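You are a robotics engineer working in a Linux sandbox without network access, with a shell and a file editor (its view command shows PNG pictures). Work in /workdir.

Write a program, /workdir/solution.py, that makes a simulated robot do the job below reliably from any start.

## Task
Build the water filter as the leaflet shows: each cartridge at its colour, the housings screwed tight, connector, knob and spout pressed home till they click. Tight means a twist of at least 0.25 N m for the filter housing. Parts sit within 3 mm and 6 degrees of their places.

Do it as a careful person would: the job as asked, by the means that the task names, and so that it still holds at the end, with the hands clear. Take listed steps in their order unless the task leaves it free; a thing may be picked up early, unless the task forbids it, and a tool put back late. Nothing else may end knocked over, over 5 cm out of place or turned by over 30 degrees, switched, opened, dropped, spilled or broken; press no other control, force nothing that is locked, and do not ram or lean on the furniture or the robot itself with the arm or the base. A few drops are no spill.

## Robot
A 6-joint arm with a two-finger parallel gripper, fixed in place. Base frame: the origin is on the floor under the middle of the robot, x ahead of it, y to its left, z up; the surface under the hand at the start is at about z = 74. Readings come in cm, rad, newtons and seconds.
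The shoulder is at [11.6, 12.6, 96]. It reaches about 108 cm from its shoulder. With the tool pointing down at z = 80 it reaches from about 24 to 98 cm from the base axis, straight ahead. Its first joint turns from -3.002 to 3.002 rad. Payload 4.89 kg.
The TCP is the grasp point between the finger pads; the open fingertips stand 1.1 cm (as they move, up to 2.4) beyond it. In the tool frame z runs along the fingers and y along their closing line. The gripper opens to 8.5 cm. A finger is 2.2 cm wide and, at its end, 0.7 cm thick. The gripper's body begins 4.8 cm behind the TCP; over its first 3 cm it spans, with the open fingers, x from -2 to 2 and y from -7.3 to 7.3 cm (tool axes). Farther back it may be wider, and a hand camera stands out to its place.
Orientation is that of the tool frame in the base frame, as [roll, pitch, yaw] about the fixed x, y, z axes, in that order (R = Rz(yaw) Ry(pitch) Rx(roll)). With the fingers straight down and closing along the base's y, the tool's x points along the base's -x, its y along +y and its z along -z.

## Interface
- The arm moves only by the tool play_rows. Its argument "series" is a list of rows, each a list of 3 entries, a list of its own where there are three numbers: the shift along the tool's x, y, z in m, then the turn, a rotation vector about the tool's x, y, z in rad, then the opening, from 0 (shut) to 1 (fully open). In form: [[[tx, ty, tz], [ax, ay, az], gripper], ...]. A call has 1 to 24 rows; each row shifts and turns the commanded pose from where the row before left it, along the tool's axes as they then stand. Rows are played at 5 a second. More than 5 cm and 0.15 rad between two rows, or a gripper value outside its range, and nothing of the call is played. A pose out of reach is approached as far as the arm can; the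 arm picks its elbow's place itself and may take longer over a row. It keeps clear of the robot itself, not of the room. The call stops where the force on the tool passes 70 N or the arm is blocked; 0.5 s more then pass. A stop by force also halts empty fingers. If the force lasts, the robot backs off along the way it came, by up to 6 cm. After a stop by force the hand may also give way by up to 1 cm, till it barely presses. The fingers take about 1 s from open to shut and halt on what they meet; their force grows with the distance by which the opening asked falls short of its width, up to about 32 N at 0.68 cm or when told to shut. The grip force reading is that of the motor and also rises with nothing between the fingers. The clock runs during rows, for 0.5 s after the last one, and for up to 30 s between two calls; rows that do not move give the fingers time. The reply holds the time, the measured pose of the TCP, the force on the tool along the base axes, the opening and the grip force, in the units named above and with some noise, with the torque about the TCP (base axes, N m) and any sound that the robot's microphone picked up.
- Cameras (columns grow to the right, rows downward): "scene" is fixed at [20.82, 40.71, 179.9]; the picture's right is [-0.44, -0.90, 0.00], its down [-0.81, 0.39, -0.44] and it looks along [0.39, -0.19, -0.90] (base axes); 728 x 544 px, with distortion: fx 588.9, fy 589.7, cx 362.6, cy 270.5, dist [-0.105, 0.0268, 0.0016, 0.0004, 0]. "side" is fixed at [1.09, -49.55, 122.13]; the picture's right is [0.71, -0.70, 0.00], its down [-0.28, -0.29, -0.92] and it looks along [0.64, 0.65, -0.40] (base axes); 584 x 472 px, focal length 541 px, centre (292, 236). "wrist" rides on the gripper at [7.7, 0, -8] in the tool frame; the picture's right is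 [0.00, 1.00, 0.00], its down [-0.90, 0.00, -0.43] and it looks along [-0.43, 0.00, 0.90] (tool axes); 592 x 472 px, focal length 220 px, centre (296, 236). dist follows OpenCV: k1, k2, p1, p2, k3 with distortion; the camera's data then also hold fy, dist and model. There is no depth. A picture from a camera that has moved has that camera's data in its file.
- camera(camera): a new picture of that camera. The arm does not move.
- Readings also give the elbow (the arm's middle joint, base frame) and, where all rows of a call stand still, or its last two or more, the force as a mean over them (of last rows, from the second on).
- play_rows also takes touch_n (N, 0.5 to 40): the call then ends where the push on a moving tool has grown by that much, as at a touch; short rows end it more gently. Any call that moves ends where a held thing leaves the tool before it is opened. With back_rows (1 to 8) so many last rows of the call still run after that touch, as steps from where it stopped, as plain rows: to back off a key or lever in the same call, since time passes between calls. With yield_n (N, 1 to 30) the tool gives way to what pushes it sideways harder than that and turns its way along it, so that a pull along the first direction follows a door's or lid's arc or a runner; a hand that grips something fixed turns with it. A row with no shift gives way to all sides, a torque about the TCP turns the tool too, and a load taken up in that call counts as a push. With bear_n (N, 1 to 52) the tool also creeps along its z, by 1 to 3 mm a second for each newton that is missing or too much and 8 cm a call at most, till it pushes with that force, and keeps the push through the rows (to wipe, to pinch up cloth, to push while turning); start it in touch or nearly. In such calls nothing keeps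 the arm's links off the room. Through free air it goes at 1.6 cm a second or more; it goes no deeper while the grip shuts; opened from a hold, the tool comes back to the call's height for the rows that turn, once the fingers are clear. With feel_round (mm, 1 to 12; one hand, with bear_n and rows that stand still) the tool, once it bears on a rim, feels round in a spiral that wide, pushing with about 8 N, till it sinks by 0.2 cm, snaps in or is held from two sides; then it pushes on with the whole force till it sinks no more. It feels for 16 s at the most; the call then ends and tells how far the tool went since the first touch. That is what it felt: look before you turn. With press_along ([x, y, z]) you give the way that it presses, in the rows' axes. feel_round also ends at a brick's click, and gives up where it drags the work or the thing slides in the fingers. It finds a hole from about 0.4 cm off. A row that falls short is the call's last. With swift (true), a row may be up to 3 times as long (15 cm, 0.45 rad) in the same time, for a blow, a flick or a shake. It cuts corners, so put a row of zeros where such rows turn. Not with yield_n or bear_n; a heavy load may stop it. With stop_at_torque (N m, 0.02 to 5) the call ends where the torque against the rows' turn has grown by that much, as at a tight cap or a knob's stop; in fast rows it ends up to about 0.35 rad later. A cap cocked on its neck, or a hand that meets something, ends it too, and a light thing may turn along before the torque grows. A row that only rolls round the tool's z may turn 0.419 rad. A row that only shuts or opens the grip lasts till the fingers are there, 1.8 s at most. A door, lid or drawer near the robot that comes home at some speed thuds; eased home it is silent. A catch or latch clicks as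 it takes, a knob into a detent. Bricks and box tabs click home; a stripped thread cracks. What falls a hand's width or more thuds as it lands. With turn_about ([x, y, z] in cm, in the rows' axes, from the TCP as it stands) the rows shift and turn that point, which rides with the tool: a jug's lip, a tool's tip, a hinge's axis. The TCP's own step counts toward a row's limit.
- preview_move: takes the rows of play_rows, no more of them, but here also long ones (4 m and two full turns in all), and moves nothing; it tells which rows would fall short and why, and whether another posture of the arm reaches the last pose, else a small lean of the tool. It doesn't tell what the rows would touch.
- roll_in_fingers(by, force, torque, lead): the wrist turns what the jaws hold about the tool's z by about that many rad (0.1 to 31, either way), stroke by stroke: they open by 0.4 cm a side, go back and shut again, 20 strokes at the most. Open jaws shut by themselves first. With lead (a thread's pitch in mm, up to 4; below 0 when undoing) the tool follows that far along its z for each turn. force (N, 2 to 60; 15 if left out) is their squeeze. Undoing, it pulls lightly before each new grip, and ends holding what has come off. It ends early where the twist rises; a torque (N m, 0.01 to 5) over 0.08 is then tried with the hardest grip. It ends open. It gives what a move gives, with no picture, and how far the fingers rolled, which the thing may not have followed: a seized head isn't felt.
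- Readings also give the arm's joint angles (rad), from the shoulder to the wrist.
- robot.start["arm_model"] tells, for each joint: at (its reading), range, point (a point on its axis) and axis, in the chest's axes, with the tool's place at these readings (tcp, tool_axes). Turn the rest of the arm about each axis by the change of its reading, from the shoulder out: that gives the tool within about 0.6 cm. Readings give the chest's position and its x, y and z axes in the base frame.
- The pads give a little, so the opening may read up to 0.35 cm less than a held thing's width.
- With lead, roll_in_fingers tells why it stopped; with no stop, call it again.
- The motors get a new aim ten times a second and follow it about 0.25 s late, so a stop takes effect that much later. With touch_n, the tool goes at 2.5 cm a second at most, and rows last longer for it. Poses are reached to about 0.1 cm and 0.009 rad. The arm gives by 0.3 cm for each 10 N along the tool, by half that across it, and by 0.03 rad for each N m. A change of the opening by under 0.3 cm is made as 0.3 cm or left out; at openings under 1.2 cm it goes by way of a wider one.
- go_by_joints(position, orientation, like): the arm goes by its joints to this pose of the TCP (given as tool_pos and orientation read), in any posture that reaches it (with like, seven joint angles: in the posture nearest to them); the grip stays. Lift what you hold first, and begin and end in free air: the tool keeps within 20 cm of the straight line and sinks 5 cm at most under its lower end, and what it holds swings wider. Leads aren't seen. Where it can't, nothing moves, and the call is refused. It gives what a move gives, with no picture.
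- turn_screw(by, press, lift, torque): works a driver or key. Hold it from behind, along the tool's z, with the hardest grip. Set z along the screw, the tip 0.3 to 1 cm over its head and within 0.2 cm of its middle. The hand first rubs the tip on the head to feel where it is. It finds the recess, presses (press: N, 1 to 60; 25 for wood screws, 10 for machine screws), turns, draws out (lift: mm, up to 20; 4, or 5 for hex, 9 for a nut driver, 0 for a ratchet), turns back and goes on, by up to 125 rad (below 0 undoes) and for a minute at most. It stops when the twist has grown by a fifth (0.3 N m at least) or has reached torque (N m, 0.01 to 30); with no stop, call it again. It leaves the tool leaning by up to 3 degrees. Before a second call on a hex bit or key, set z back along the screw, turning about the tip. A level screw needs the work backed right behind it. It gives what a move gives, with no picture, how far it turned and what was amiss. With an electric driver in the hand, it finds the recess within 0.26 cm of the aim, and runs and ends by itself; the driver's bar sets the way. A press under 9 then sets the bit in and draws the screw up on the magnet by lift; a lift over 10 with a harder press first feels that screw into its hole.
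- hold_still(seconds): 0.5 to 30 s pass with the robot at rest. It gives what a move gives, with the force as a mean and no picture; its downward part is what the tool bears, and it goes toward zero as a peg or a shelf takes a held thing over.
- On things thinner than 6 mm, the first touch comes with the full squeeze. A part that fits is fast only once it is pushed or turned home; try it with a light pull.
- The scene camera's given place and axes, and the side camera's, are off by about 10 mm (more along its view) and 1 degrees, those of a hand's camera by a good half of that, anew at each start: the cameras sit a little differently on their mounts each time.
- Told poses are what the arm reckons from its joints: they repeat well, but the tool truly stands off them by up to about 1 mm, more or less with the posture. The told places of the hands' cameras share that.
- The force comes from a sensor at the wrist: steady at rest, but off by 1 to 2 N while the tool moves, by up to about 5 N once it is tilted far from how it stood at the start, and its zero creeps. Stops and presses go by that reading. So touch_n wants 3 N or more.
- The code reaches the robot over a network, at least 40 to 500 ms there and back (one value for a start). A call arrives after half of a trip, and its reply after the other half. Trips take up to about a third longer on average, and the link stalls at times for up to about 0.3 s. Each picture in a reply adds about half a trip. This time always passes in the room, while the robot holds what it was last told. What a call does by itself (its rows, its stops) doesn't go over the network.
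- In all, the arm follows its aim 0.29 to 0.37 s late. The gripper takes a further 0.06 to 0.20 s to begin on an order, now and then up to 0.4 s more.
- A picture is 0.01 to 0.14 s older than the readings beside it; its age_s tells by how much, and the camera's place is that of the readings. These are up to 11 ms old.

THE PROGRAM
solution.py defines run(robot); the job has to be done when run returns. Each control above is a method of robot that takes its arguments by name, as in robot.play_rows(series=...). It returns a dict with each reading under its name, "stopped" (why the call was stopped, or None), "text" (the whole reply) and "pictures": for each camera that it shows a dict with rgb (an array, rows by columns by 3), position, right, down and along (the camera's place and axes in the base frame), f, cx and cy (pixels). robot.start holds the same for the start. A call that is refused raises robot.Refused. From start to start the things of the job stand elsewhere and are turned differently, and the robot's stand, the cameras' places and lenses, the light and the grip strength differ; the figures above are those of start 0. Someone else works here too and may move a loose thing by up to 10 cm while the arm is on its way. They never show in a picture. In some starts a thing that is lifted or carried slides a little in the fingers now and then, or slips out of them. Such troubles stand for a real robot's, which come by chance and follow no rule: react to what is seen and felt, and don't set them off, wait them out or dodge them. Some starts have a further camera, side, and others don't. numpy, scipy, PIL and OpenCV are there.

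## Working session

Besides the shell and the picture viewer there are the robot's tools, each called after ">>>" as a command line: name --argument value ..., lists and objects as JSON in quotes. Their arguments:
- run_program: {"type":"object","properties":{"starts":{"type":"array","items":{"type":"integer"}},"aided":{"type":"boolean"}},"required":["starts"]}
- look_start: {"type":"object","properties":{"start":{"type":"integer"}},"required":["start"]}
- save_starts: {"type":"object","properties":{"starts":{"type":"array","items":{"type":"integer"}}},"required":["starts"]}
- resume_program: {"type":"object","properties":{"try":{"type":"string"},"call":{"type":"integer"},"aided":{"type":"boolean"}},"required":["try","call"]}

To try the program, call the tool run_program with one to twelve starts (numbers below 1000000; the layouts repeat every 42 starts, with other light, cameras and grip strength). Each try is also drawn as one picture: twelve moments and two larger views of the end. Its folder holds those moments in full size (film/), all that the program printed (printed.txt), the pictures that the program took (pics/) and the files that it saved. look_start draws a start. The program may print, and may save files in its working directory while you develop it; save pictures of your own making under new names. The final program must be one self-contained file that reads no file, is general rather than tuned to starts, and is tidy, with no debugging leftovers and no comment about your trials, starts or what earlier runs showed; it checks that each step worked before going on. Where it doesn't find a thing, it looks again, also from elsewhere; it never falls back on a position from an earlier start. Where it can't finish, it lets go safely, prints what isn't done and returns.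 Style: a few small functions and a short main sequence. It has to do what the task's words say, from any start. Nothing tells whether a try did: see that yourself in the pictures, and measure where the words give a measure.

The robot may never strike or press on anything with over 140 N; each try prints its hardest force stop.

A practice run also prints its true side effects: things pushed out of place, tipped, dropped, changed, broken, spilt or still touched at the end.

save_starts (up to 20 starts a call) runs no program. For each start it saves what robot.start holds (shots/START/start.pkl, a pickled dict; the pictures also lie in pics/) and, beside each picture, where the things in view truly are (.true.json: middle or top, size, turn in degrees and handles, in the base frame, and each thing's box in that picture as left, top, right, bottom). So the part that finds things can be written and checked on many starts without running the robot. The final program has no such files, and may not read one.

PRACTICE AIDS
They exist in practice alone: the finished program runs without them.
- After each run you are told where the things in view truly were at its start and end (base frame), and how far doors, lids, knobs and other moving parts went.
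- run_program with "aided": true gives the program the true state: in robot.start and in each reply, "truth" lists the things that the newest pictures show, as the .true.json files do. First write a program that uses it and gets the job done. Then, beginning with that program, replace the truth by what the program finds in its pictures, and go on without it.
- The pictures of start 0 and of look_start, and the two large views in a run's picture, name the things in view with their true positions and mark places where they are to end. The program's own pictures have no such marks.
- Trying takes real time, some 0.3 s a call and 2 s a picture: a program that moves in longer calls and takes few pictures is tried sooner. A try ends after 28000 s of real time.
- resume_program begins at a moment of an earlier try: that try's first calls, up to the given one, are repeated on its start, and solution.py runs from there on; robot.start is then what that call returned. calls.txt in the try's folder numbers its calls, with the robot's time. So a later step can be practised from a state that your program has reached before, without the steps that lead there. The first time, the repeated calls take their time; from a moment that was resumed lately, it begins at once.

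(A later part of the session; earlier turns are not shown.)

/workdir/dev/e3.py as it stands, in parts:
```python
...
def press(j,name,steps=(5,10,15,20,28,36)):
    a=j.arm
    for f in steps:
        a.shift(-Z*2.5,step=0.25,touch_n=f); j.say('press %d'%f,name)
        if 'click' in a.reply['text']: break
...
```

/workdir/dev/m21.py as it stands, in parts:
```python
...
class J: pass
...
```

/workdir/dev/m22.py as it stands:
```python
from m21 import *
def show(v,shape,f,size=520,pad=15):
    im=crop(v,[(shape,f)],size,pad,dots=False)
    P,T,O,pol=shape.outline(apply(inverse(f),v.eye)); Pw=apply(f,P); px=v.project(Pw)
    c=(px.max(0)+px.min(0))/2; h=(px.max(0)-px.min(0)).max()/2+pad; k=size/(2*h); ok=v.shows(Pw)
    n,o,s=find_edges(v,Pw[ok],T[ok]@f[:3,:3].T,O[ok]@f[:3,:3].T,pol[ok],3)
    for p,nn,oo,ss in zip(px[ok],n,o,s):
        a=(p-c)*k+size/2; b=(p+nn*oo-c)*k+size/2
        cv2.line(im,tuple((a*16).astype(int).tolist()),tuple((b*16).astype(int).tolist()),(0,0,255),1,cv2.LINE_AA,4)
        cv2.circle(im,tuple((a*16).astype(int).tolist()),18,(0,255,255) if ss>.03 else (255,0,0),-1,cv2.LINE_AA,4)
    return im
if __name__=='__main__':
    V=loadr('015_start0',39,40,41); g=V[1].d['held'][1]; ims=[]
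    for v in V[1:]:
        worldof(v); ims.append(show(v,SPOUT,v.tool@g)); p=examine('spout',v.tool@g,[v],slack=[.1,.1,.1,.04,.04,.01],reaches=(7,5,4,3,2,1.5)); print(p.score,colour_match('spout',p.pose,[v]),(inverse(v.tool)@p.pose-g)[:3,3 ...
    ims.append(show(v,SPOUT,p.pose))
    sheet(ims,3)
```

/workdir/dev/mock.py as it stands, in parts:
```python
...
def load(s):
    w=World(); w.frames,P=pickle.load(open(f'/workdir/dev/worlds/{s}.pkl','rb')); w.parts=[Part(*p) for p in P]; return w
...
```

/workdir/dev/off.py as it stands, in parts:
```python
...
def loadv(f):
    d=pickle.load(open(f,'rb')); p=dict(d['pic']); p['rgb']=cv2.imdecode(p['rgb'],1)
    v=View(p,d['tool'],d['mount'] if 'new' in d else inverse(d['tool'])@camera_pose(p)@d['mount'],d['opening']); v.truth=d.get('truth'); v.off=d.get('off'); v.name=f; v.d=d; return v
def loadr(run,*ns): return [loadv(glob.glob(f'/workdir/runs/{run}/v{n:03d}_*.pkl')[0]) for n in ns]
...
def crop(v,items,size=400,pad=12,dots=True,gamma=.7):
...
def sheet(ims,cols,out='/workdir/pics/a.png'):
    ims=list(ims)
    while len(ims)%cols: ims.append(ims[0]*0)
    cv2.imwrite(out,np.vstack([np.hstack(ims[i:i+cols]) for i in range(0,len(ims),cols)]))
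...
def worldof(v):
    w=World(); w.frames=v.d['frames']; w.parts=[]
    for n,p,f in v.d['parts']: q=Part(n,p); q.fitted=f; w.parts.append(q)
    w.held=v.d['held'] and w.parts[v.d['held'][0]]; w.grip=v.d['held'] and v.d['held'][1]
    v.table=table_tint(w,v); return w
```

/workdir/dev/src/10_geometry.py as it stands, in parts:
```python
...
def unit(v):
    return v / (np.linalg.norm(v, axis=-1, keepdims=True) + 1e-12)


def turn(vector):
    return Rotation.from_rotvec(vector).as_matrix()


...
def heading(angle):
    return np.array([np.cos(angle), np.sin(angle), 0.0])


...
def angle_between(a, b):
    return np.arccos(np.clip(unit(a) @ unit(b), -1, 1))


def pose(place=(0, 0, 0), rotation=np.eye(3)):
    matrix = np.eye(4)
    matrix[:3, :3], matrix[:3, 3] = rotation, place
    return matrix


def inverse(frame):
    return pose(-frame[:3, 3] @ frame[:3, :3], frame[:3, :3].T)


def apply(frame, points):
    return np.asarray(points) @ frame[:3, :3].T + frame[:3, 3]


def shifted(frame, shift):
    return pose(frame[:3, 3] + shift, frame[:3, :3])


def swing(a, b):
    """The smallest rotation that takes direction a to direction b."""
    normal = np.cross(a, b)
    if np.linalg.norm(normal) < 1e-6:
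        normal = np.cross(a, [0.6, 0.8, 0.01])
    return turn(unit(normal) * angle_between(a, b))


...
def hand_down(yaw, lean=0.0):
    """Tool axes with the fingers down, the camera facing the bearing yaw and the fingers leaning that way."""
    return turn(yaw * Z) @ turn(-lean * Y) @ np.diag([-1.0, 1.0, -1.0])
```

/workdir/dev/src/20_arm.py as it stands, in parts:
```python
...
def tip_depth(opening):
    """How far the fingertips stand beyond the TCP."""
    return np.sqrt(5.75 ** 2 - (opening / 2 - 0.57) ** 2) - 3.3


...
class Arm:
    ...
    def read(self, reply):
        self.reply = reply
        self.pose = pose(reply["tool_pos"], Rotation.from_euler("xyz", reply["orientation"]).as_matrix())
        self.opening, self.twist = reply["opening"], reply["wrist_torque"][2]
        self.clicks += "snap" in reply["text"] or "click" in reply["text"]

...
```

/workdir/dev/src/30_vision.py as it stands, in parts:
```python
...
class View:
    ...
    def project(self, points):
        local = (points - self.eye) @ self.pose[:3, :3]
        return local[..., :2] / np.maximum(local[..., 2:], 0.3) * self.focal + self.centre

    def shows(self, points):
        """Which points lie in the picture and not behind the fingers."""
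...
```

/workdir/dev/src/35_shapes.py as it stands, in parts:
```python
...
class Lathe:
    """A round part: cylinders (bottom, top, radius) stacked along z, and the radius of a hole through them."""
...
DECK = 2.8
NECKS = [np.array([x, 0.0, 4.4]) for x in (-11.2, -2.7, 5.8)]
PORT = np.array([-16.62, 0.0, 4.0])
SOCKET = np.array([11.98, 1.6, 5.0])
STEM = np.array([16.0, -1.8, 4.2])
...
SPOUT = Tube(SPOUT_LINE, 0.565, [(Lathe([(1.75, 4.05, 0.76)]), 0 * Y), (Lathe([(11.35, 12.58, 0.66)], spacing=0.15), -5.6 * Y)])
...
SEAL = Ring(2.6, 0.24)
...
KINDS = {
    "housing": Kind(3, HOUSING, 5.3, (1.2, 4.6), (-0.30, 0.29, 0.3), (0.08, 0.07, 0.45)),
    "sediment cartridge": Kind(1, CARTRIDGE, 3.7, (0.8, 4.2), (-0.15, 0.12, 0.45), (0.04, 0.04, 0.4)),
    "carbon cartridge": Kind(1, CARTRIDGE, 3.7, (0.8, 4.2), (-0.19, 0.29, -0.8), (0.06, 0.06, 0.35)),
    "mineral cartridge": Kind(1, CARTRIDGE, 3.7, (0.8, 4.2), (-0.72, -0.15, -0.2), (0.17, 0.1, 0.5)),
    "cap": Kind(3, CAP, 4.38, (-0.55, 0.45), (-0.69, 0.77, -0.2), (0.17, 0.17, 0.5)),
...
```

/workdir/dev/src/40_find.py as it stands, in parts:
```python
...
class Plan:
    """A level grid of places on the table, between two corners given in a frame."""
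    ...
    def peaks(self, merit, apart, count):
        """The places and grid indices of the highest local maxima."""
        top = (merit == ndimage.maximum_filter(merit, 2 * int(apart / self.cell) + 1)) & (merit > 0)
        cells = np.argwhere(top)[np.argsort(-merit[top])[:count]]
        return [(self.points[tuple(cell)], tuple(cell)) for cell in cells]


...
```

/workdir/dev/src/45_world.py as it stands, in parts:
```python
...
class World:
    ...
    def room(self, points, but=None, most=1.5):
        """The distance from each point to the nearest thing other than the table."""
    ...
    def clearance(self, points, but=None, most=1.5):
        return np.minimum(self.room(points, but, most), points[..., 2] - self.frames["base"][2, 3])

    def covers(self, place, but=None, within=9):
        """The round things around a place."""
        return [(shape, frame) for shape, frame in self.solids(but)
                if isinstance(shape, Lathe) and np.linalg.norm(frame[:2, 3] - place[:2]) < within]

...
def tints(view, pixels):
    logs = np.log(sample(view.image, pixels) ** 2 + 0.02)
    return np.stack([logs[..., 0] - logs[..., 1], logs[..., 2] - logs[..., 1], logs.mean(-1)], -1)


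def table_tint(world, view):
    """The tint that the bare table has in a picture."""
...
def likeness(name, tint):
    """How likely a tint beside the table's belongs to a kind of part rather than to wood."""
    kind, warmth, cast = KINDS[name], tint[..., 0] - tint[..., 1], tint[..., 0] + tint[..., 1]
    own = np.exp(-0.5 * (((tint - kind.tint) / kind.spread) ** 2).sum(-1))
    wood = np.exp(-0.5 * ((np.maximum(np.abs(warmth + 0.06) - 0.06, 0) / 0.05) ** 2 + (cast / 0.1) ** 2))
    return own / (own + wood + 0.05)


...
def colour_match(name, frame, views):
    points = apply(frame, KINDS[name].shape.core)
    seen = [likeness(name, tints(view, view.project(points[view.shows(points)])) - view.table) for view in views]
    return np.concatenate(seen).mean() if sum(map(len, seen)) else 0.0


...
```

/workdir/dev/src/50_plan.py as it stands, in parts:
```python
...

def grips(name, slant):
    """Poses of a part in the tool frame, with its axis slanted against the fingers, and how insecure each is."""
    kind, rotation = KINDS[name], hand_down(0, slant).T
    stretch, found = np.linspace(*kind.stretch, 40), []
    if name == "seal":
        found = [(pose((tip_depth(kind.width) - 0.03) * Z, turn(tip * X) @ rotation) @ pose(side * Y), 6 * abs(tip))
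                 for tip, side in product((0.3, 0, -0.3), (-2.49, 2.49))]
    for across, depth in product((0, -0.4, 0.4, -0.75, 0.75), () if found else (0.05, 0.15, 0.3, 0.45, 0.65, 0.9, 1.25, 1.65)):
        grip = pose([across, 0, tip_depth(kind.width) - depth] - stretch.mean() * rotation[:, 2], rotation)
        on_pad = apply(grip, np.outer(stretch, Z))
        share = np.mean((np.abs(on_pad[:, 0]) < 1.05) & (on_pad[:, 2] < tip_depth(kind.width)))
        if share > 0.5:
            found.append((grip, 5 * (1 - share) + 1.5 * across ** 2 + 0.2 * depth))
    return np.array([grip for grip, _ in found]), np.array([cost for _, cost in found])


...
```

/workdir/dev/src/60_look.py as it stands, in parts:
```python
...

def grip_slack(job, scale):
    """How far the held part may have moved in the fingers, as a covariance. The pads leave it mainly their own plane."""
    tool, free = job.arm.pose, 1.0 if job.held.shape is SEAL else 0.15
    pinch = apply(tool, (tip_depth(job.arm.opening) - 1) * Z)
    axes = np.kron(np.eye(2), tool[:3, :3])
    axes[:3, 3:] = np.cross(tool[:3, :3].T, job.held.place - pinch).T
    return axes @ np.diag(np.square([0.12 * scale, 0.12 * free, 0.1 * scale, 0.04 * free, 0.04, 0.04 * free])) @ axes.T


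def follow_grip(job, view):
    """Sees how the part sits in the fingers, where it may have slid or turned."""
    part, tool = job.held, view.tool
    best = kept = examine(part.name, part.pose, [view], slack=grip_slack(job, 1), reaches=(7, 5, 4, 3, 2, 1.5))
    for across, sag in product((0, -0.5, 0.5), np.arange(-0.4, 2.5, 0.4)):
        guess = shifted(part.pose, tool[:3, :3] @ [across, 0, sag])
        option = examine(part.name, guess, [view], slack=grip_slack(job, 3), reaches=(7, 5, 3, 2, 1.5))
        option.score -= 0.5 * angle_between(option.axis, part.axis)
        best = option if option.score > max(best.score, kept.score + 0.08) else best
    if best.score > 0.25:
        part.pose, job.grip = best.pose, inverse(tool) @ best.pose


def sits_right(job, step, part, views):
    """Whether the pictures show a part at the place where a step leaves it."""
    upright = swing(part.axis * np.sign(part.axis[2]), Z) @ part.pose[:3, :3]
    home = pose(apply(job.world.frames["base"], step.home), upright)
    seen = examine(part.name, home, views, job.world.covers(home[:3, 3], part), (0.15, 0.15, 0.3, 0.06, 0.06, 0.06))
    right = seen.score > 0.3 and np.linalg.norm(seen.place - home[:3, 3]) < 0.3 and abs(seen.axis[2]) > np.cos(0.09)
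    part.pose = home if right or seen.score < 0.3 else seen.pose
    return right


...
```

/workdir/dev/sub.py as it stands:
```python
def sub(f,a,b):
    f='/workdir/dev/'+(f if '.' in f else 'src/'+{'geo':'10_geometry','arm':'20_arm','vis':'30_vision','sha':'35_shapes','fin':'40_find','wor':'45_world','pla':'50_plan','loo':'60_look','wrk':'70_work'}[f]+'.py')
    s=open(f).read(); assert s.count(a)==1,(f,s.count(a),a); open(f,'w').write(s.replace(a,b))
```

View /workdir/pics/a.png

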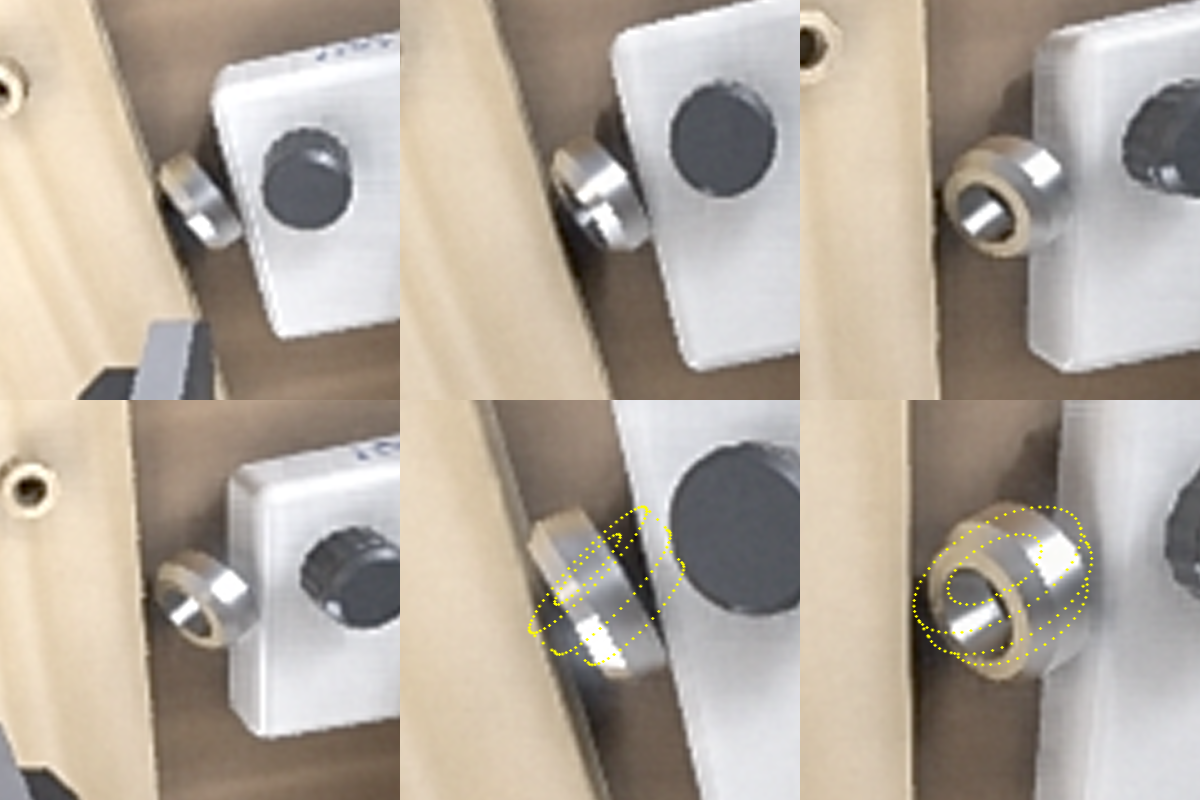

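```bash
cd /workdir/dev
python3 - <<'E'
from sub import sub
sub('pla','''def grips(name, slant):''','''def share_on_pads(name, grip):
    """How much of the stretch where the jaws take a part lies between the pads."""
    kind = KINDS[name]
    points = apply(grip, np.outer(np.linspace(*kind.stretch, 40), Z))
    return np.mean((np.abs(points[:, 0]) < 1.05) & (points[:, 2] < tip_depth(kind.width)))


def grips(name, slant):''')
sub('pla','''    kind, rotation = KINDS[name], hand_down(0, slant).T
    stretch, found = np.linspace(*kind.stretch, 40), []
''','''    kind, rotation, found = KINDS[name], hand_down(0, slant).T, []
''')
sub('pla','''- stretch.mean() * rotation[:, 2], rotation)
        on_pad = apply(grip, np.outer(stretch, Z))
        share = np.mean((np.abs(on_pad[:, 0]) < 1.05) & (on_pad[:, 2] < tip_depth(kind.width)))
''','''- np.mean(kind.stretch) * rotation[:, 2], rotation)
        share = share_on_pads(name, grip)
''')
s=open('src/60_look.py').read()
a=s.index('def follow_grip'); b=s.index('def sits_right')
s=s[:a]+'''def follow_grip(job, view):
    """Sees how the part sits in the fingers. That it has slid far is believed only where the picture is clearly for it."""
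    part, tool = job.held, view.tool
    best = kept = examine(part.name, part.pose, [view], slack=grip_slack(job, 1), reaches=(7, 5, 4, 3, 2, 1.5))
    across = unit(np.cross(tool[:3, 1], Z))
    for aside, sag in product((0, -0.5, 0.5), np.arange(-0.7, 2.5, 0.35)):
        guess = shifted(part.pose, aside * across + sag * np.cross(tool[:3, 1], across))
        option = examine(part.name, guess, [view], slack=grip_slack(job, 1.5), reaches=(5, 4, 3, 2, 1.5))
        option.score -= 0.5 * angle_between(option.axis, part.axis) + 0.15 * abs((option.place - part.place) @ across)
        if option.score > max(best.score, 1.15 * kept.score + 0.05) and share_on_pads(part.name, inverse(tool) @ option.pose) > 0.15:
            best = option
    if best.score > 0.25:
        part.pose, job.grip = best.pose, inverse(tool) @ best.pose


'''+s[b:]
open('src/60_look.py','w').write(s)
E
cat > m34.py <<'E'
from m22 import *
import sys
def held_views(r):
    F=sorted(glob.glob(f'/workdir/runs/{r}/v*.pkl'))
    for k,f in enumerate(F[:-2]):
        if f.endswith('_pick.pkl'):
            d=pickle.load(open(F[k+1],'rb'))
            if d['held']:
                yield F[k+1],d['held'][1]
                if F[k+1].endswith('line_up.pkl') and F[k+2].endswith('line_up.pkl'): yield F[k+2],d['held'][1]
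def track(v,w,g):
    j=J(); j.held=w.held; j.grip=g; j.arm=J(); j.arm.opening=v.opening; j.arm.pose=v.tool; j.held.pose=v.tool@g
    S=[]; global examine
    ex=examine
    def e2(*a,**k): r=ex(*a,**k); S.append(r); return r
    examine=e2
    import m22,m21,off
    off.examine=e2
    follow_grip(j,v); examine=ex; off.examine=ex
    return j.grip,S[0].score,max(q.score for q in S[1:])
if __name__=='__main__':
  R=[]; dice=np.random.default_rng(1)
  for s in sys.argv[1:]:
    for f,g in held_views(f'016_start{s}'):
        v=loadv(f); w=worldof(v); n=w.held.name; foot=[0,0,0 if n=='spout' else w.held.shape.bottom]
        g1,k,b=track(v,w,g); d=apply(v.tool@g1,foot)-apply(v.tool@g,foot)
        down=-v.tool[2,:3]*[1,0,1]; sl=dice.choice([.4,.7,1.2,1.9]) if n in('housing','spout') or 'cart' in n else dice.choice([.25,.45])
        g2,k2,b2=track(v,w,shifted(g1,-sl*down)) if n!='seal' else (g1,0,0); e=apply(v.tool@g2,foot)-apply(v.tool@g1,foot)
        R.append((s,f[-18:],n,k,b,d,sl,k2,b2,e))
  pickle.dump(R,open(f'/tmp/fg{sys.argv[1]}.pkl','wb'))
E
cat > m35.py <<'E'
import pickle,numpy as np
np.set_printoptions(suppress=True,precision=2)
R=sum([pickle.load(open(f'/tmp/fg{k}.pkl','rb')) for k in (0,6)],[])
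for n in sorted({r[2] for r in R}):
    Q=[r for r in R if r[2]==n]; D=np.array([r[5] for r in Q]); E=np.array([r[9] for r in Q]); lat=np.hypot(*D[:,:2].T); el=np.hypot(*E[:,:2].T)
    print(n[:9],len(Q),'kept',np.percentile([r[3] for r in Q],[0,50]),'lat',np.percentile(lat,[50,95,100]),'z',np.percentile(abs(D[:,2]),[50,95,100]),'| synth lat',np.percentile(el,[50,90,100]),'z',np.percentile(abs(E[:,2]),[50,90,100]))
for r in R:
    if r[4]>1.15*r[3]+.05: print('ALT',r[0],r[1],r[2],round(r[3],2),round(r[4],2),r[5])
for r in R:
    if np.hypot(*r[9][:2])>.15: print('MISS',r[0],r[1],r[2],r[6],round(r[7],2),round(r[8],2),r[9])
E
head -5 m21.py; (timeout 560 python3 m34.py 0 1 2 3 4 5 & timeout 560 python3 m34.py 6 7 8 9 10 11; wait); python3 m35.py
```

```text
from off import *
class J: pass
def inhand(v,grip=None):
    w=worldof(v); j=J(); j.held=w.held; j.grip=w.grip if grip is None else grip; j.arm=J(); j.arm.opening=v.opening; j.held.pose=v.tool@j.grip; g0=j.grip.copy()
    follow_grip(j,v); s=examine(j.held.name,j.held.pose,[v],slack=[.01]*6,reaches=(1.5,)).score
cap 66 kept [0.35 0.67] lat [0.03 0.09 0.18] z [0.04 0.17 0.31] | synth lat [0.06 0.19 0.32] z [0.07 0.22 0.31]
carbon ca 26 kept [0.62 0.79] lat [0.02 0.06 0.06] z [0.04 0.12 0.14] | synth lat [0.01 0.04 0.1 ] z [0.02 0.13 0.19]
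collar 18 kept [0.34 0.51] lat [0.03 0.06 0.07] z [0.02 0.04 0.04] | synth lat [0.13 0.21 0.24] z [0.2  0.33 0.49]
connector 29 kept [0.16 0.62] lat [0.02 0.05 0.06] z [0.02 0.09 0.09] | synth lat [0.08 0.2  0.45] z [0.02 0.38 0.51]
housing 90 kept [0.3  0.64] lat [0.03 0.13 0.21] z [0.05 0.17 1.47] | synth lat [0.06 0.18 0.32] z [0.36 1.31 1.94]
knob 20 kept [0.28 0.74] lat [0.01 0.12 0.2 ] z [0.03 0.08 0.26] | synth lat [0.09 0.17 0.24] z [0.1  0.17 0.25]
mineral c 27 kept [0.61 0.81] lat [0.05 0.09 0.11] z [0.06 0.1  0.11] | synth lat [0.02 0.06 0.08] z [0.03 0.14 0.2 ]
seal 72 kept [0.57 0.76] lat [0.04 0.09 0.13] z [0.04 0.09 0.11] | synth lat [0. 0. 0.] z [0. 0. 0.]
sediment  25 kept [0.47 0.71] lat [0.05 0.12 0.28] z [0.06 0.11 0.19] | synth lat [0.02 0.06 0.09] z [0.03 0.14 0.23]
spout 18 kept [0.5  0.69] lat [0.14 0.3  0.31] z [0.01 0.06 0.09] | synth lat [0.12 0.32 0.38] z [0.18 0.7  1.2 ]
ALT 1 1/v074_line_up.pkl cap 0.61 0.83 [-0.06 -0.02  0.08]
ALT 1 1/v075_line_up.pkl cap 0.59 0.79 [-0.04 -0.01  0.07]
ALT 1 1/v080_line_up.pkl cap 0.56 0.8 [-0.18  0.    0.22]
ALT 2 2/v083_line_up.pkl cap 0.35 0.84 [-0.03 -0.    0.07]
ALT 2 2/v088_line_up.pkl cap 0.56 0.84 [-0.06 -0.    0.1 ]
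ALT 3 3/v075_line_up.pkl cap 0.57 0.8 [0.04 0.01 0.  ]
ALT 3 3/v076_line_up.pkl cap 0.53 0.77 [-0.02 -0.    0.07]
ALT 3 3/v081_line_up.pkl cap 0.62 0.82 [-0.01  0.    0.03]
ALT 5 5/v058_line_up.pkl cap 0.58 0.82 [-0.03 -0.01  0.04]
ALT 5 5/v059_line_up.pkl cap 0.6 0.77 [-0.02 -0.01  0.03]
ALT 5 5/v064_line_up.pkl cap 0.56 0.85 [-0.02 -0.01  0.1 ]
ALT 5 5/v065_line_up.pkl cap 0.62 0.78 [ 0.01 -0.    0.07]
ALT 5 5/v070_line_up.pkl cap 0.58 0.8 [-0.04 -0.01  0.19]
ALT 5 /v095_set_down.pkl housing 0.3 0.62 [ 0.16  0.05 -1.47]
ALT 5 5/v117_line_up.pkl housing 0.54 0.69 [-0.02  0.03  0.47]
ALT 5 5/v118_line_up.pkl housing 0.52 0.68 [-0.07 -0.01  0.65]
ALT 6 6/v060_line_up.pkl cap 0.41 0.59 [-0.04  0.01 -0.31]
ALT 6 6/v061_line_up.pkl cap 0.38 0.5 [-0.05  0.01 -0.29]
ALT 7 7/v066_line_up.pkl cap 0.62 0.82 [-0.04 -0.01  0.07]
ALT 8 8/v196_line_up.pkl knob 0.3 0.4 [ 0.2  -0.01 -0.26]
ALT 9 /v036_set_down.pkl sediment cartridge 0.59 0.74 [-0.15  0.24  0.19]
ALT 9 9/v059_line_up.pkl cap 0.65 0.88 [0.05 0.02 0.04]
ALT 9 /v084_set_down.pkl housing 0.64 0.92 [ 0.05  0.   -0.19]
ALT 10 0/v060_line_up.pkl cap 0.47 0.76 [-0.05 -0.02  0.08]
ALT 10 0/v061_line_up.pkl cap 0.55 0.75 [-0.02 -0.01  0.04]
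ALT 11 1/v055_line_up.pkl cap 0.52 0.76 [0.01 0.   0.08]
MISS 1 1/v074_line_up.pkl cap 0.45 0.68 0.82 [-0.2  -0.06  0.29]
MISS 1 1/v099_line_up.pkl housing 0.7 0.64 0.67 [-0.18 -0.04  0.76]
MISS 1 1/v109_line_up.pkl housing 0.7 0.65 0.66 [-0.19  0.    0.69]
MISS 2 2/v109_line_up.pkl housing 0.7 0.63 0.71 [-0.18 -0.02  0.66]
MISS 2 2/v118_line_up.pkl housing 0.7 0.58 0.67 [-0.18 -0.02  0.68]
MISS 3 3/v107_line_up.pkl knob 0.25 0.41 0.79 [ 0.24 -0.02 -0.25]
MISS 3 3/v108_line_up.pkl knob 0.45 0.43 0.81 [ 0.17 -0.01 -0.16]
MISS 3 3/v119_line_up.pkl collar 0.45 0.52 0.55 [-0.02 -0.2   0.26]
MISS 3 3/v125_line_up.pkl spout 1.2 0.44 0.74 [-0.24 -0.05 -0.08]
MISS 3 3/v126_line_up.pkl spout 1.9 0.42 0.74 [-0.26 -0.05 -0.09]
MISS 4 4/v092_line_up.pkl housing 0.7 0.6 0.71 [-0.17 -0.07  0.66]
MISS 4 4/v093_line_up.pkl housing 0.7 0.68 0.72 [-0.17 -0.07  0.66]
MISS 4 /v114_set_down.pkl connector 0.45 0.87 0.88 [-0.15  0.17  0.36]
MISS 4 /v118_set_down.pkl connector 0.45 0.36 0.47 [-0.32  0.32  0.46]
MISS 4 4/v168_line_up.pkl collar 0.45 0.44 0.41 [-0.08 -0.16  0.34]
MISS 4 4/v169_line_up.pkl collar 0.45 0.43 0.46 [-0.09 -0.18  0.33]
MISS 4 4/v176_line_up.pkl spout 0.7 0.57 0.59 [ 0.26 -0.05  0.69]
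MISS 5 5/v071_line_up.pkl cap 0.25 0.62 0.79 [-0.29 -0.07  0.3 ]
MISS 5 /v103_set_down.pkl housing 0.7 0.33 0.64 [ 0.28 -0.16 -0.26]
MISS 6 6/v055_line_up.pkl cap 0.45 0.54 0.56 [-0.24 -0.04  0.31]
MISS 6 6/v108_line_up.pkl housing 0.7 0.55 0.55 [-0.16  0.05  0.67]
MISS 6 6/v144_line_up.pkl collar 0.45 0.45 0.48 [-0.14 -0.19  0.28]
MISS 7 7/v067_line_up.pkl cap 0.25 0.57 0.73 [-0.32 -0.06  0.26]
MISS 7 7/v072_line_up.pkl cap 0.45 0.59 0.64 [-0.24  0.02  0.24]
MISS 7 7/v073_line_up.pkl cap 0.45 0.31 0.65 [-0.3   0.03  0.18]
MISS 7 7/v080_line_up.pkl housing 0.7 0.6 0.71 [-0.15 -0.07  0.72]
MISS 7 7/v101_line_up.pkl housing 0.7 0.54 0.56 [-0.21 -0.01  0.69]
MISS 7 /v127_set_down.pkl connector 0.45 0.54 0.71 [-0.14  0.14  0.29]
MISS 7 7/v147_line_up.pkl spout 1.9 0.27 0.73 [-0.18  0.02 -0.06]
MISS 8 8/v163_line_up.pkl housing 1.2 0.42 0.52 [-0.23 -0.07  1.24]
MISS 8 8/v169_line_up.pkl housing 1.2 0.45 0.53 [-0.16 -0.06  1.14]
MISS 8 8/v170_line_up.pkl housing 1.2 0.4 0.47 [0.17 0.03 1.21]
MISS 8 8/v195_line_up.pkl knob 0.45 0.14 0.38 [ 0.19 -0.01 -0.19]
MISS 9 9/v089_line_up.pkl housing 0.7 0.63 0.69 [-0.16 -0.02  0.68]
MISS 9 9/v103_line_up.pkl housing 0.7 0.59 0.63 [-0.15 -0.02  0.68]
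MISS 9 9/v133_line_up.pkl connector 0.45 0.57 0.64 [0.02 0.2  0.36]
MISS 9 9/v134_line_up.pkl connector 0.45 0.49 0.53 [0.02 0.18 0.35]
MISS 9 9/v150_line_up.pkl collar 0.45 0.51 0.51 [-0.07 -0.18  0.33]
MISS 9 9/v151_line_up.pkl collar 0.45 0.58 0.57 [-0.08 -0.2   0.32]
MISS 10 0/v054_line_up.pkl cap 0.45 0.59 0.58 [-0.24 -0.07  0.31]
MISS 10 0/v074_line_up.pkl housing 1.2 0.41 0.49 [-0.25 -0.07  1.17]
MISS 10 /v110_set_down.pkl connector 0.45 0.55 0.66 [ 0.   -0.2   0.34]
MISS 10 0/v134_line_up.pkl spout 0.7 0.52 0.67 [0.17 0.03 0.04]
MISS 10 0/v135_line_up.pkl spout 1.9 0.42 0.6 [ 0.31 -0.    0.51]
MISS 11 1/v055_line_up.pkl cap 0.45 0.62 0.75 [-0.18 -0.02  0.29]
MISS 11 /v090_set_down.pkl housing 0.4 0.7 0.79 [-0.13  0.09  0.13]
MISS 11 1/v094_line_up.pkl housing 0.7 0.62 0.7 [-0.15  0.02  0.71]
MISS 11 1/v112_line_up.pkl collar 0.45 0.57 0.6 [-0.04 -0.22  0.31]
MISS 11 1/v120_line_up.pkl spout 0.7 0.7 0.71 [0.37 0.06 0.68]
MISS 11 1/v121_line_up.pkl spout 0.7 0.66 0.66 [0.33 0.07 0.69]
```

```bash
cd /workdir/dev; python3 - <<'E'
from sub import sub
s=open('src/60_look.py').read()
a=s.index('def grip_slack'); b=s.index('def sits_right')
s=s[:a]+'''def pad_axes(tool):
    """Three directions as columns: level along the pads, across them, and down along them."""
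    level = unit(np.cross(tool[:3, 1], Z))
    return np.c_[level, tool[:3, 1], np.cross(tool[:3, 1], level)]


def grip_slack(job, scale=1.0):
    """How far the held part may have moved in the fingers, as a covariance. The pads leave it mainly their own plane."""
    ways, free = pad_axes(job.arm.pose), 1.0 if job.held.shape is SEAL else 0.15
    pinch = apply(job.arm.pose, (tip_depth(job.arm.opening) - 1) * Z)
    axes = np.kron(np.eye(2), ways)
    axes[:3, 3:] = np.cross(ways.T, job.held.place - pinch).T
    return axes @ np.diag(np.square([0.05 * scale, 0.12 * free, 0.15 * scale, 0.04 * free, 0.04, 0.04 * free])) @ axes.T


def follow_grip(job, view):
    """Sees how the part sits in the fingers. That it has slid far is believed only where the picture is clearly for it."""
    part, (level, _, down) = job.held, pad_axes(view.tool).T
    best = kept = examine(part.name, part.pose, [view], slack=grip_slack(job), reaches=(7, 5, 4, 3, 2, 1.5))
    for aside, sag in product((0, -0.5, 0.5), np.arange(-0.7, 2.5, 0.35)):
        guess = shifted(part.pose, aside * level + sag * down)
        option = examine(part.name, guess, [view], slack=grip_slack(job, 1.5), reaches=(5, 4, 3, 2, 1.5))
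        option.score -= 0.5 * angle_between(option.axis, part.axis) + 0.2 * abs((option.place - part.place) @ level)
        if option.score > max(best.score, 1.15 * kept.score + 0.05) and share_on_pads(part.name, inverse(view.tool) @ option.pose) > 0.15:
            best = option
    if best.score > 0.25:
        part.pose, job.grip = best.pose, inverse(view.tool) @ best.pose


'''+s[b:]
open('src/60_look.py','w').write(s)
E
(timeout 560 python3 m34.py 0 1 2 3 4 5 & timeout 560 python3 m34.py 6 7 8 9 10 11; wait); python3 m35.py > /tmp/o.txt; grep -v -E "^(ALT|MISS)" /tmp/o.txt; grep ALT /tmp/o.txt | grep -v cap; grep -c MISS /tmp/o.txt
```

```text
cap 66 kept [0.39 0.75] lat [0.01 0.06 0.08] z [0.05 0.13 0.21] | synth lat [0.01 0.04 0.07] z [0.02 0.11 0.18]
carbon ca 26 kept [0.63 0.79] lat [0.02 0.05 0.07] z [0.05 0.14 0.15] | synth lat [0.01 0.02 0.02] z [0.01 0.03 0.07]
collar 18 kept [0.33 0.51] lat [0.01 0.03 0.03] z [0.03 0.08 0.1 ] | synth lat [0.03 0.05 0.06] z [0.08 0.14 0.56]
connector 29 kept [0.16 0.61] lat [0.01 0.04 0.04] z [0.03 0.11 0.16] | synth lat [0.02 0.05 0.06] z [0.01 0.19 0.52]
housing 90 kept [0.15 0.64] lat [0.03 0.14 0.56] z [0.05 0.14 0.83] | synth lat [0.06 0.19 0.42] z [0.29 1.19 1.96]
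knob 20 kept [0.28 0.74] lat [0.01 0.03 0.05] z [0.04 0.11 0.15] | synth lat [0.02 0.04 0.08] z [0.04 0.09 0.27]
mineral c 27 kept [0.54 0.8 ] lat [0.04 0.08 0.1 ] z [0.06 0.1  0.11] | synth lat [0.02 0.03 0.04] z [0.02 0.04 0.09]
seal 72 kept [0.58 0.77] lat [0.04 0.08 0.1 ] z [0.06 0.12 0.14] | synth lat [0. 0. 0.] z [0. 0. 0.]
sediment  25 kept [0.43 0.7 ] lat [0.04 0.08 0.1 ] z [0.07 0.12 0.12] | synth lat [0.02 0.03 0.23] z [0.02 0.08 0.3 ]
spout 18 kept [0.47 0.68] lat [0.12 0.28 0.3 ] z [0.02 0.1  0.12] | synth lat [0.12 0.3  0.39] z [0.1  0.71 1.18]
ALT 5 /v095_set_down.pkl housing 0.15 0.56 [ 0.54  0.14 -0.29]
ALT 5 5/v118_line_up.pkl housing 0.45 0.66 [-0.11 -0.02  0.83]
27
```

```bash
cd /workdir/dev; python3 - <<'E'
from sub import sub
# hollow necks
sub('sha','''             + [(Lathe([(DECK - place[2], 0, radius)]), pose(place))
                for place, radius in zip(NECKS + [PORT, SOCKET, STEM], [2.3, 2.3, 2.3, 0.9, 0.9, 0.35])]),''',
'''             + [(Lathe([(DECK - neck[2], 0, 2.3)], hole=2.0), pose(neck)) for neck in NECKS]
             + [(Lathe([(DECK - place[2], 0, radius)]), pose(place)) for place, radius in ((PORT, 0.9), (SOCKET, 0.9), (STEM, 0.35))]),''')
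sub('sha','''        bottom, top, radius = pieces[-1]
''','''        self.skin = self.rim_points
        bottom, top, radius = pieces[-1]
''')
E
cat > comb.py <<'E'
def relief(world, plan):
    """The height over the table of whatever stands at each place of a plan."""
    levels = np.arange(0.1, 13, 0.2)
    return np.max([(world.room(plan.points + level * Z) < 0) * (level + 0.1) for level in levels], axis=0)


def edge_maps(view):
    """For eight directions: how near each pixel is to an edge that runs across that direction."""
    dy, dx = np.gradient(cv2.GaussianBlur(view.image, (0, 0), 0.7), axis=(0, 1))
    size = np.sqrt((dx ** 2 + dy ** 2).sum(2))
    maps = [(((dx * np.cos(a) + dy * np.sin(a)) ** 2).sum(2) / (size ** 2 + 1e-9)) ** 3 * size / (size + 0.015) for a in np.arange(8) * np.pi / 8]
    return np.array([cv2.GaussianBlur(cv2.dilate(layer.astype(np.float32), np.ones((3, 3))), (0, 0), 1.0) for layer in maps])


def attitudes(shape):
    """The ways in which a part may have come to lie."""
    if shape is SPOUT:
        return [turn(yaw * Z) @ turn(side * np.pi / 2 * Y) for yaw in np.arange(0, 2 * np.pi, 0.06) for side in (1, -1)]
    count = min(int(30 * (shape.top ** 2 + shape.radius ** 2)), 400)
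    rises = np.linspace(1, -1 if len(shape.pieces) > 1 else 0, count)
    return [swing(Z, np.sqrt(1 - rise ** 2) * heading(2.4 * k) + rise * Z) for k, rise in enumerate(rises)]


def comb(world, name, views, place, span):
    """Tries a part at rest in every attitude all round a place. Returns the poses whose outlines best meet edges."""
    shape, frame = KINDS[name].shape, pose([*place[:2], world.frames["base"][2, 3]])
    plan, wide = Plan(frame, (-span, -span), (span, span), 0.4), Plan(frame, (-span - 10, -span - 10), (span + 10, span + 10), 0.2)
    tops, spots, maps = relief(world, wide), plan.points.reshape(-1, 3), [edge_maps(view) for view in views]
    middle, merits, poses = shape.core.mean(0), [], []
    for rotation in attitudes(shape):
        skin = (shape.skin[::len(shape.skin) // 60 + 1] - middle) @ rotation.T
        column, row = np.moveaxis((spots[:, None, :2] + skin[:, :2] - wide.points[0, 0, :2]) / wide.cell + 0.5, 2, 0).astype(int)
        places = spots + np.outer((tops[row, column] - skin[:, 2]).max(1), Z) - rotation @ middle
        merit = 0
        for view, edges in zip(views, maps):
            outline = shape.outline((view.eye - places[len(places) // 2]) @ rotation)
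            points, tangents = (part[::len(outline[0]) // 40 + 1] @ rotation.T for part in outline[:2])
            ways = view.project(place + points + 0.01 * tangents) - view.project(place + points)
            facing = np.round(np.arctan2(ways[:, 0], -ways[:, 1]) * 8 / np.pi).astype(int) % 8
            column, row = np.moveaxis((view.project(places[:, None] + points) + 0.5).clip(0, np.array(edges.shape[:0:-1]) - 1), 2, 0).astype(int)
            merit = merit + (edges[facing, row, column] * view.free[row, column]).mean(1)
        merits.append(merit.reshape(plan.shape))
        poses.append((rotation, places.reshape(*plan.shape, 3)))
    merits = np.array(merits)
    return [pose(poses[k][1][cell], poses[k][0]) for _, cell in plan.peaks(merits.max(0), 0.8, 20)
            for k in np.argsort(-merits[:, cell[0], cell[1]])[:3]]


def at_rest(world, part):
    """Whether a part neither sinks into things nor floats."""
    return -0.35 < world.clearance(apply(part.pose, part.shape.skin), part).min() < 0.5
E
cat > m36.py <<'E'
from m31 import *
import time
exec(open('comb.py').read())
TRUE={'housing':'filter housing','seal':'housing seal','spout':'filter spout'}
ims=[]
for r,ns,name,c,span in (('016_start2',(140,141,142,143),'collar',[56,-9,75],10),('016_start2',(156,157),'collar',[58,-6,75],2.5),('016_start0',(33,34),'seal',None,2.5),('016_start0',(36,37,38,39),'seal',None,10)):
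    V=loadr(r,*ns)
    for v in V: w=worldof(v)
    if c is None: c=apply(w.frames['base'],NECKS[2])
    c=np.array(c,float); w.parts=[p for p in w.parts if p.name!=name or p.fitted]
    t=time.time(); G=comb(w,name,V,c,span); t1=time.time()-t
    P=[examine(name,g,V,w.covers(g[:3,3]),(.4,.4,.3,.2,.2,.2),(4,3,2,1.5)) for g in G]; o=np.argsort([-p.score for p in P])
    T=min([x for v in V for x in v.truth if TRUE.get(name,name) in x['name']],key=lambda x:np.linalg.norm(x['centre']-c))
    print(r,name,round(t1,1),round(time.time()-t,1),T['centre'],T['tilt'])
    for k in o[:4]: print('   ',k,round(P[k].score,2),P[k].place-T['centre'],round(np.degrees(angle_between(P[k].axis,Z))),at_rest(w,P[k]),round(colour_match(name,P[k].pose,V),2))
    ims+=[crop(v,[(P[o[0]].shape,P[o[0]].pose)],280,15) for v in V[:2]]
sheet(ims,4)
E
timeout 400 python3 m36.py
```

```text
016_start2 collar 6.8 8.5 [58.3, -6.4, 75.7] 67
    0 0.55 [-0.025 -0.071  0.115] 67 True 0.48
    1 0.43 [-0.011 -0.057  0.047] 70 True 0.45
    6 0.36 [-2.325  0.897  1.699] 97 True 0.6
    22 0.36 [1.67  6.562 4.732] 134 True 0.94
016_start2 collar 1.2 1.3 [58.3, -6.4, 75.7] 67
    0 0.5 [-0.216 -0.068 -0.234] 108 True 0.67
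    2 0.36 [-0.204 -0.096  0.358] 120 True 0.69
    1 0.34 [-0.32   0.127  0.763] 137 True 0.63
    4 0.32 [-2.138  0.817  2.343] 110 True 0.58
016_start0 seal 1.3 1.4 [57.7, 14.6, 77.9] 16
    2 0.4 [0.058 0.058 0.393] 20 True 0.41
    0 0.3 [ 0.193 -0.039  0.244] 25 True 0.31
    1 0.3 [ 0.185 -0.054  0.368] 14 True 0.37
    5 0.05 [ 2.276 -2.196  1.471] 81 True 0.05
016_start0 seal 11.6 13.3 [57.7, 14.6, 77.9] 16
    1 0.6 [0.048 0.156 0.28 ] 9 True 0.65
    0 0.6 [0.056 0.168 0.307] 7 True 0.63
    2 0.6 [0.059 0.163 0.338] 6 True 0.64
    3 0.33 [-1.157  8.453  0.204] 19 True 0.34
```

View /workdir/pics/a.png

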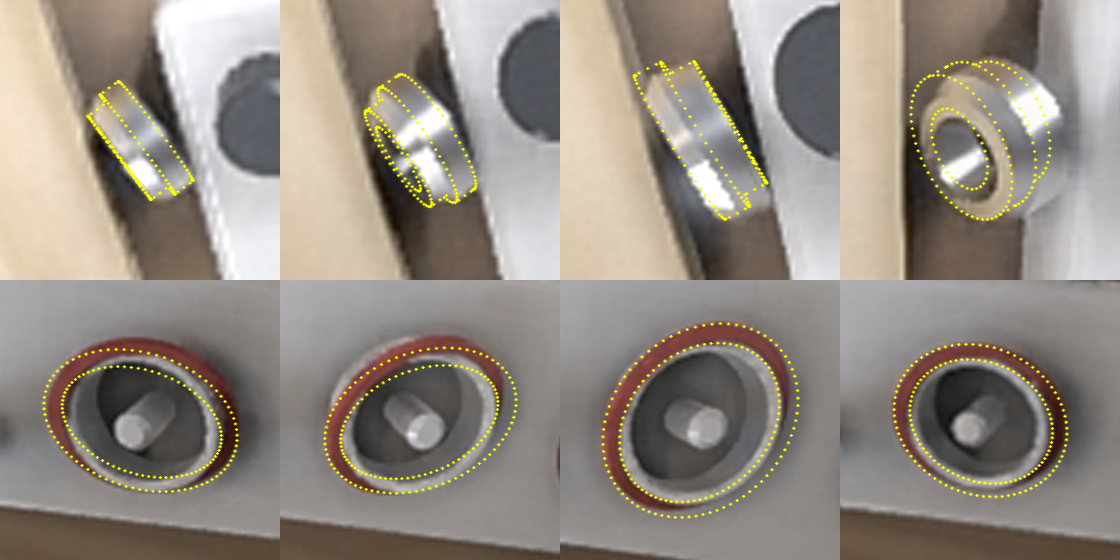

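```bash
cd /workdir/dev; mkdir -p old/src_ctx6; cp src/* old/src_ctx6/; cat m14.py par.sh; cat > m37.py <<'E'
from m22 import *
for v in loadr('016_start8',51,52,57,58):
    w=worldof(v); p=[q for q in w.parts if 'sed' in q.name][0]; P=apply(p.pose,p.shape.core); t=tints(v,v.project(P))-v.table
    print(np.percentile(t,[10,50,90],axis=0).T.ravel().round(2))
for s in range(12):
    f=[f for f in sorted(glob.glob(f'/workdir/runs/016_start{s}/v0[3-5]*_inspect.pkl'))]
    out=[]
    for x in f[:6]:
        v=loadv(x); w=worldof(v); L=[q for q in w.parts if 'sed' in q.name and not q.fitted]
        if L:
            P=apply(L[0].pose,L[0].shape.core)
            if v.shows(P).all(): out.append(np.median(tints(v,v.project(P))-v.table,axis=0))
    print(s,np.round(out[:3],2).ravel())
E
timeout 200 python3 m37.py
```

```text
from off import *
import time
names=[n for n in KINDS if n!='spout']
def report(s,F,G):
    out=[]
    for n,c,ti in G:
        P=[p for p in F if p.name==n]
        ctr=lambda p: apply(p.pose,[0,-2.8,8]) if n=='spout' else p.place
        if not P: out.append(f'{n[:5]} NONE'); continue
        p=min(P,key=lambda p:np.linalg.norm(ctr(p)-c)); e=np.linalg.norm(ctr(p)-c); t=np.degrees(angle_between(p.axis,Z))
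        te=min(abs(t-ti),abs(180-t-ti)) if n in('cap','seal','knob') or 'cart' in n or ti>60 else abs(t-ti)
        if e>.35 or te>7 or p.score<.55: out.append(f'{n[:5]} e{e:.1f} t{t:.0f}/{ti} s{p.score:.2f}')
    return ' | '.join(out)
if __name__=='__main__':
  for s in map(int,sys.argv[1:]):
    V,G,w=scene(s); t=time.time(); plan=Plan(w.frames['base'],(-64,-36),(54,40),.4)
    F=find_parts(w,V,plan,names)+[find_spout(w,V)]
    print(s,round(time.time()-t,1),report(s,F,G),rel(w.frames['spout board'],F[-1].pose),flush=True)
#!/bin/bash
export OMP_NUM_THREADS=1 OPENBLAS_NUM_THREADS=1; p=$1; shift; n=$(( ($#+1)/2 ))
python3 $p "${@:1:$n}" > /tmp/a.txt 2>&1 & python3 $p "${@:$((n+1))}" > /tmp/b.txt 2>&1; wait; cat /tmp/a.txt /tmp/b.txt
[-0.21 -0.19 -0.18  0.17  0.18  0.21  0.71  0.89  1.01]
[-0.23 -0.21 -0.19  0.19  0.21  0.24  0.75  1.04  1.25]
[-0.21 -0.19 -0.17  0.16  0.18  0.2   0.72  0.87  0.94]
[-0.23 -0.2  -0.19  0.18  0.2   0.24  0.77  1.04  1.27]
0 [-0.19  0.14  0.45]
1 [-0.18  0.15  0.95 -0.16  0.14  0.93]
2 [-0.19  0.18  0.88 -0.19  0.17  1.06]
3 [-0.17  0.16  0.79 -0.19  0.18  1.  ]
4 [-0.18  0.17  0.78 -0.21  0.2   1.08 -0.18  0.17  0.84]
5 [-0.19  0.16  0.96 -0.17  0.15  0.94]
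6 [-0.19  0.17  0.83 -0.2   0.19  0.96]
7 [-0.18  0.15  0.9  -0.18  0.15  0.81]
8 [-0.18  0.19  0.87 -0.22  0.21  1.03 -0.19  0.18  0.86]
9 [-0.18  0.17  0.86 -0.19  0.18  1.11 -0.17  0.14  0.68]
10 [-0.17  0.16  0.79 -0.18  0.17  0.91]
11 [-0.2   0.16  0.85 -0.17  0.16  0.95]
```

```bash
cd /workdir/dev; cat > m38.py <<'E'
from m22 import *
from collections import defaultdict
A=defaultdict(list)
for s in range(12):
    F=sorted(glob.glob(f'/workdir/runs/016_start{s}/v*.pkl'))
    w0=worldof(loadv([f for f in F if 'inspect' in f][0]))
    for k,f in enumerate(F[:-1]):
        tag=f.split('_',2)[2][:-4]
        if tag=='survey' and k<15:
            v=loadv(f); v.table=table_tint(w0,v); L=[q for q in w0.parts if np.linalg.norm(q.place-v.eye)<42]; w=w0
        elif tag=='pick':
            v=loadv(F[k-1]); w=worldof(loadv(f)); v.table=table_tint(w,v); L=[min([q for q in w.parts if not q.fitted],key=lambda q:np.linalg.norm(q.place[:2]-loadv(f).tool[:2,3]))]
        elif tag=='line_up' and 'pick' in F[k-1]:
            v=loadv(f); w=worldof(v); L=[w.held]
        else: continue
        for q in L:
            P=apply(q.pose,q.shape.core); P=P[v.shows(P)]
            if len(P)>8: t=tints(v,v.project(P))-v.table; A[q.name,tag].append(np.r_[np.median(t,axis=0),likeness(q.name,t).mean()])
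for n in KINDS:
    print(n,KINDS[n].tint,KINDS[n].spread)
    for tag in ('survey','pick','line_up'):
        a=np.array(A[n,tag])
        if len(a): print('    ',tag[:4],len(a),' | '.join(' '.join(f'{x:.2f}' for x in np.percentile(a[:,i],[5,50,95])) for i in range(4)))
E
timeout 500 python3 m38.py
```

```text
housing (-0.3, 0.29, 0.3) (0.08, 0.07, 0.45)
     surv 131 -0.34 -0.30 -0.25 | 0.23 0.29 0.35 | -0.00 0.41 0.98 | 0.70 0.91 0.94
     pick 57 -0.33 -0.29 -0.27 | 0.27 0.31 0.35 | 0.02 0.39 0.77 | 0.72 0.91 0.94
     line 35 -0.35 -0.31 -0.28 | 0.28 0.33 0.36 | 0.20 0.44 0.96 | 0.76 0.88 0.92
sediment cartridge (-0.15, 0.12, 0.45) (0.04, 0.04, 0.4)
     surv 43 -0.20 -0.18 -0.14 | 0.10 0.15 0.19 | 0.27 0.76 0.96 | 0.42 0.81 0.92
     pick 14 -0.20 -0.18 -0.17 | 0.14 0.17 0.20 | 0.73 0.94 1.09 | 0.31 0.72 0.86
     line 11 -0.19 -0.17 -0.14 | 0.12 0.13 0.18 | 0.53 0.70 0.83 | 0.63 0.87 0.90
carbon cartridge (-0.19, 0.29, -0.8) (0.06, 0.06, 0.35)
     surv 48 -0.25 -0.21 -0.18 | 0.25 0.32 0.37 | -0.88 -0.46 0.01 | 0.33 0.84 0.92
     pick 16 -0.23 -0.21 -0.20 | 0.29 0.33 0.35 | -0.70 -0.32 -0.15 | 0.49 0.82 0.93
     line 11 -0.21 -0.20 -0.15 | 0.26 0.30 0.32 | -0.86 -0.55 -0.40 | 0.73 0.87 0.93
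mineral cartridge (-0.72, -0.15, -0.2) (0.17, 0.1, 0.5)
     surv 39 -0.76 -0.74 -0.69 | -0.16 -0.10 -0.06 | -0.25 0.07 0.32 | 0.80 0.91 0.94
     pick 16 -0.74 -0.72 -0.67 | -0.14 -0.08 -0.05 | -0.15 0.17 0.28 | 0.83 0.91 0.92
     line 11 -0.73 -0.72 -0.66 | -0.20 -0.13 -0.10 | -0.40 -0.03 0.49 | 0.74 0.91 0.93
cap (-0.69, 0.77, -0.2) (0.17, 0.17, 0.5)
     surv 111 -0.79 -0.68 -0.56 | 0.71 0.78 0.82 | -0.39 0.05 0.35 | 0.89 0.94 0.95
     pick 36 -0.74 -0.64 -0.58 | 0.72 0.78 0.82 | -0.06 0.11 0.31 | 0.91 0.94 0.95
     line 33 -0.85 -0.76 -0.61 | 0.74 0.80 0.84 | -0.69 -0.37 -0.16 | 0.89 0.93 0.94
seal (0.52, 0.06, -0.35) (0.2, 0.1, 0.5)
     surv 160 0.44 0.54 0.61 | 0.02 0.09 0.17 | -0.46 -0.07 0.32 | 0.78 0.92 0.95
     pick 36 0.59 0.63 0.65 | 0.11 0.13 0.15 | -0.11 -0.04 0.11 | 0.89 0.92 0.93
     line 36 0.60 0.67 0.70 | 0.09 0.12 0.16 | -0.44 -0.29 -0.04 | 0.68 0.77 0.81
knob (-0.22, 0.3, -0.47) (0.06, 0.06, 0.4)
     surv 53 -0.29 -0.23 -0.18 | 0.27 0.31 0.36 | -0.75 -0.31 0.23 | 0.58 0.92 0.95
     pick 11 -0.26 -0.24 -0.19 | 0.30 0.32 0.38 | -0.69 -0.58 -0.39 | 0.83 0.94 0.94
     line 10 -0.24 -0.21 -0.15 | 0.23 0.29 0.33 | -1.24 -1.05 -0.61 | 0.48 0.80 0.90
connector (-0.62, 0.72, 0.0) (0.17, 0.17, 0.5)
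     surv 35 -0.71 -0.62 -0.46 | 0.63 0.74 0.78 | -0.22 0.01 0.43 | 0.77 0.94 0.95
     pick 22 -0.75 -0.70 -0.62 | 0.73 0.77 0.82 | -0.27 -0.10 0.09 | 0.85 0.93 0.94
     line 13 -0.59 -0.47 -0.33 | 0.55 0.70 0.78 | -1.17 -0.88 -0.57 | 0.23 0.61 0.79
collar (-0.17, 0.23, 0.1) (0.07, 0.07, 0.6)
     surv 28 -0.21 -0.17 -0.13 | 0.16 0.22 0.26 | -0.33 0.12 0.54 | 0.77 0.93 0.95
     pick 14 -0.22 -0.18 -0.14 | 0.18 0.23 0.29 | -0.40 -0.02 0.34 | 0.88 0.94 0.95
     line 10 -0.15 -0.12 -0.09 | 0.14 0.18 0.21 | -0.96 -0.46 -0.21 | 0.41 0.71 0.83
spout (-0.17, 0.23, 0.1) (0.12, 0.12, 0.8)
     surv 40 -0.16 -0.11 -0.08 | -0.00 0.07 0.20 | 0.13 0.42 0.84 | 0.12 0.52 0.73
     pick 9 -0.16 -0.08 -0.07 | 0.01 0.03 0.25 | 0.15 0.20 0.51 | 0.46 0.49 0.64
     line 9 -0.20 -0.18 -0.12 | 0.14 0.23 0.27 | -0.42 -0.10 0.22 | 0.59 0.89 0.93
```

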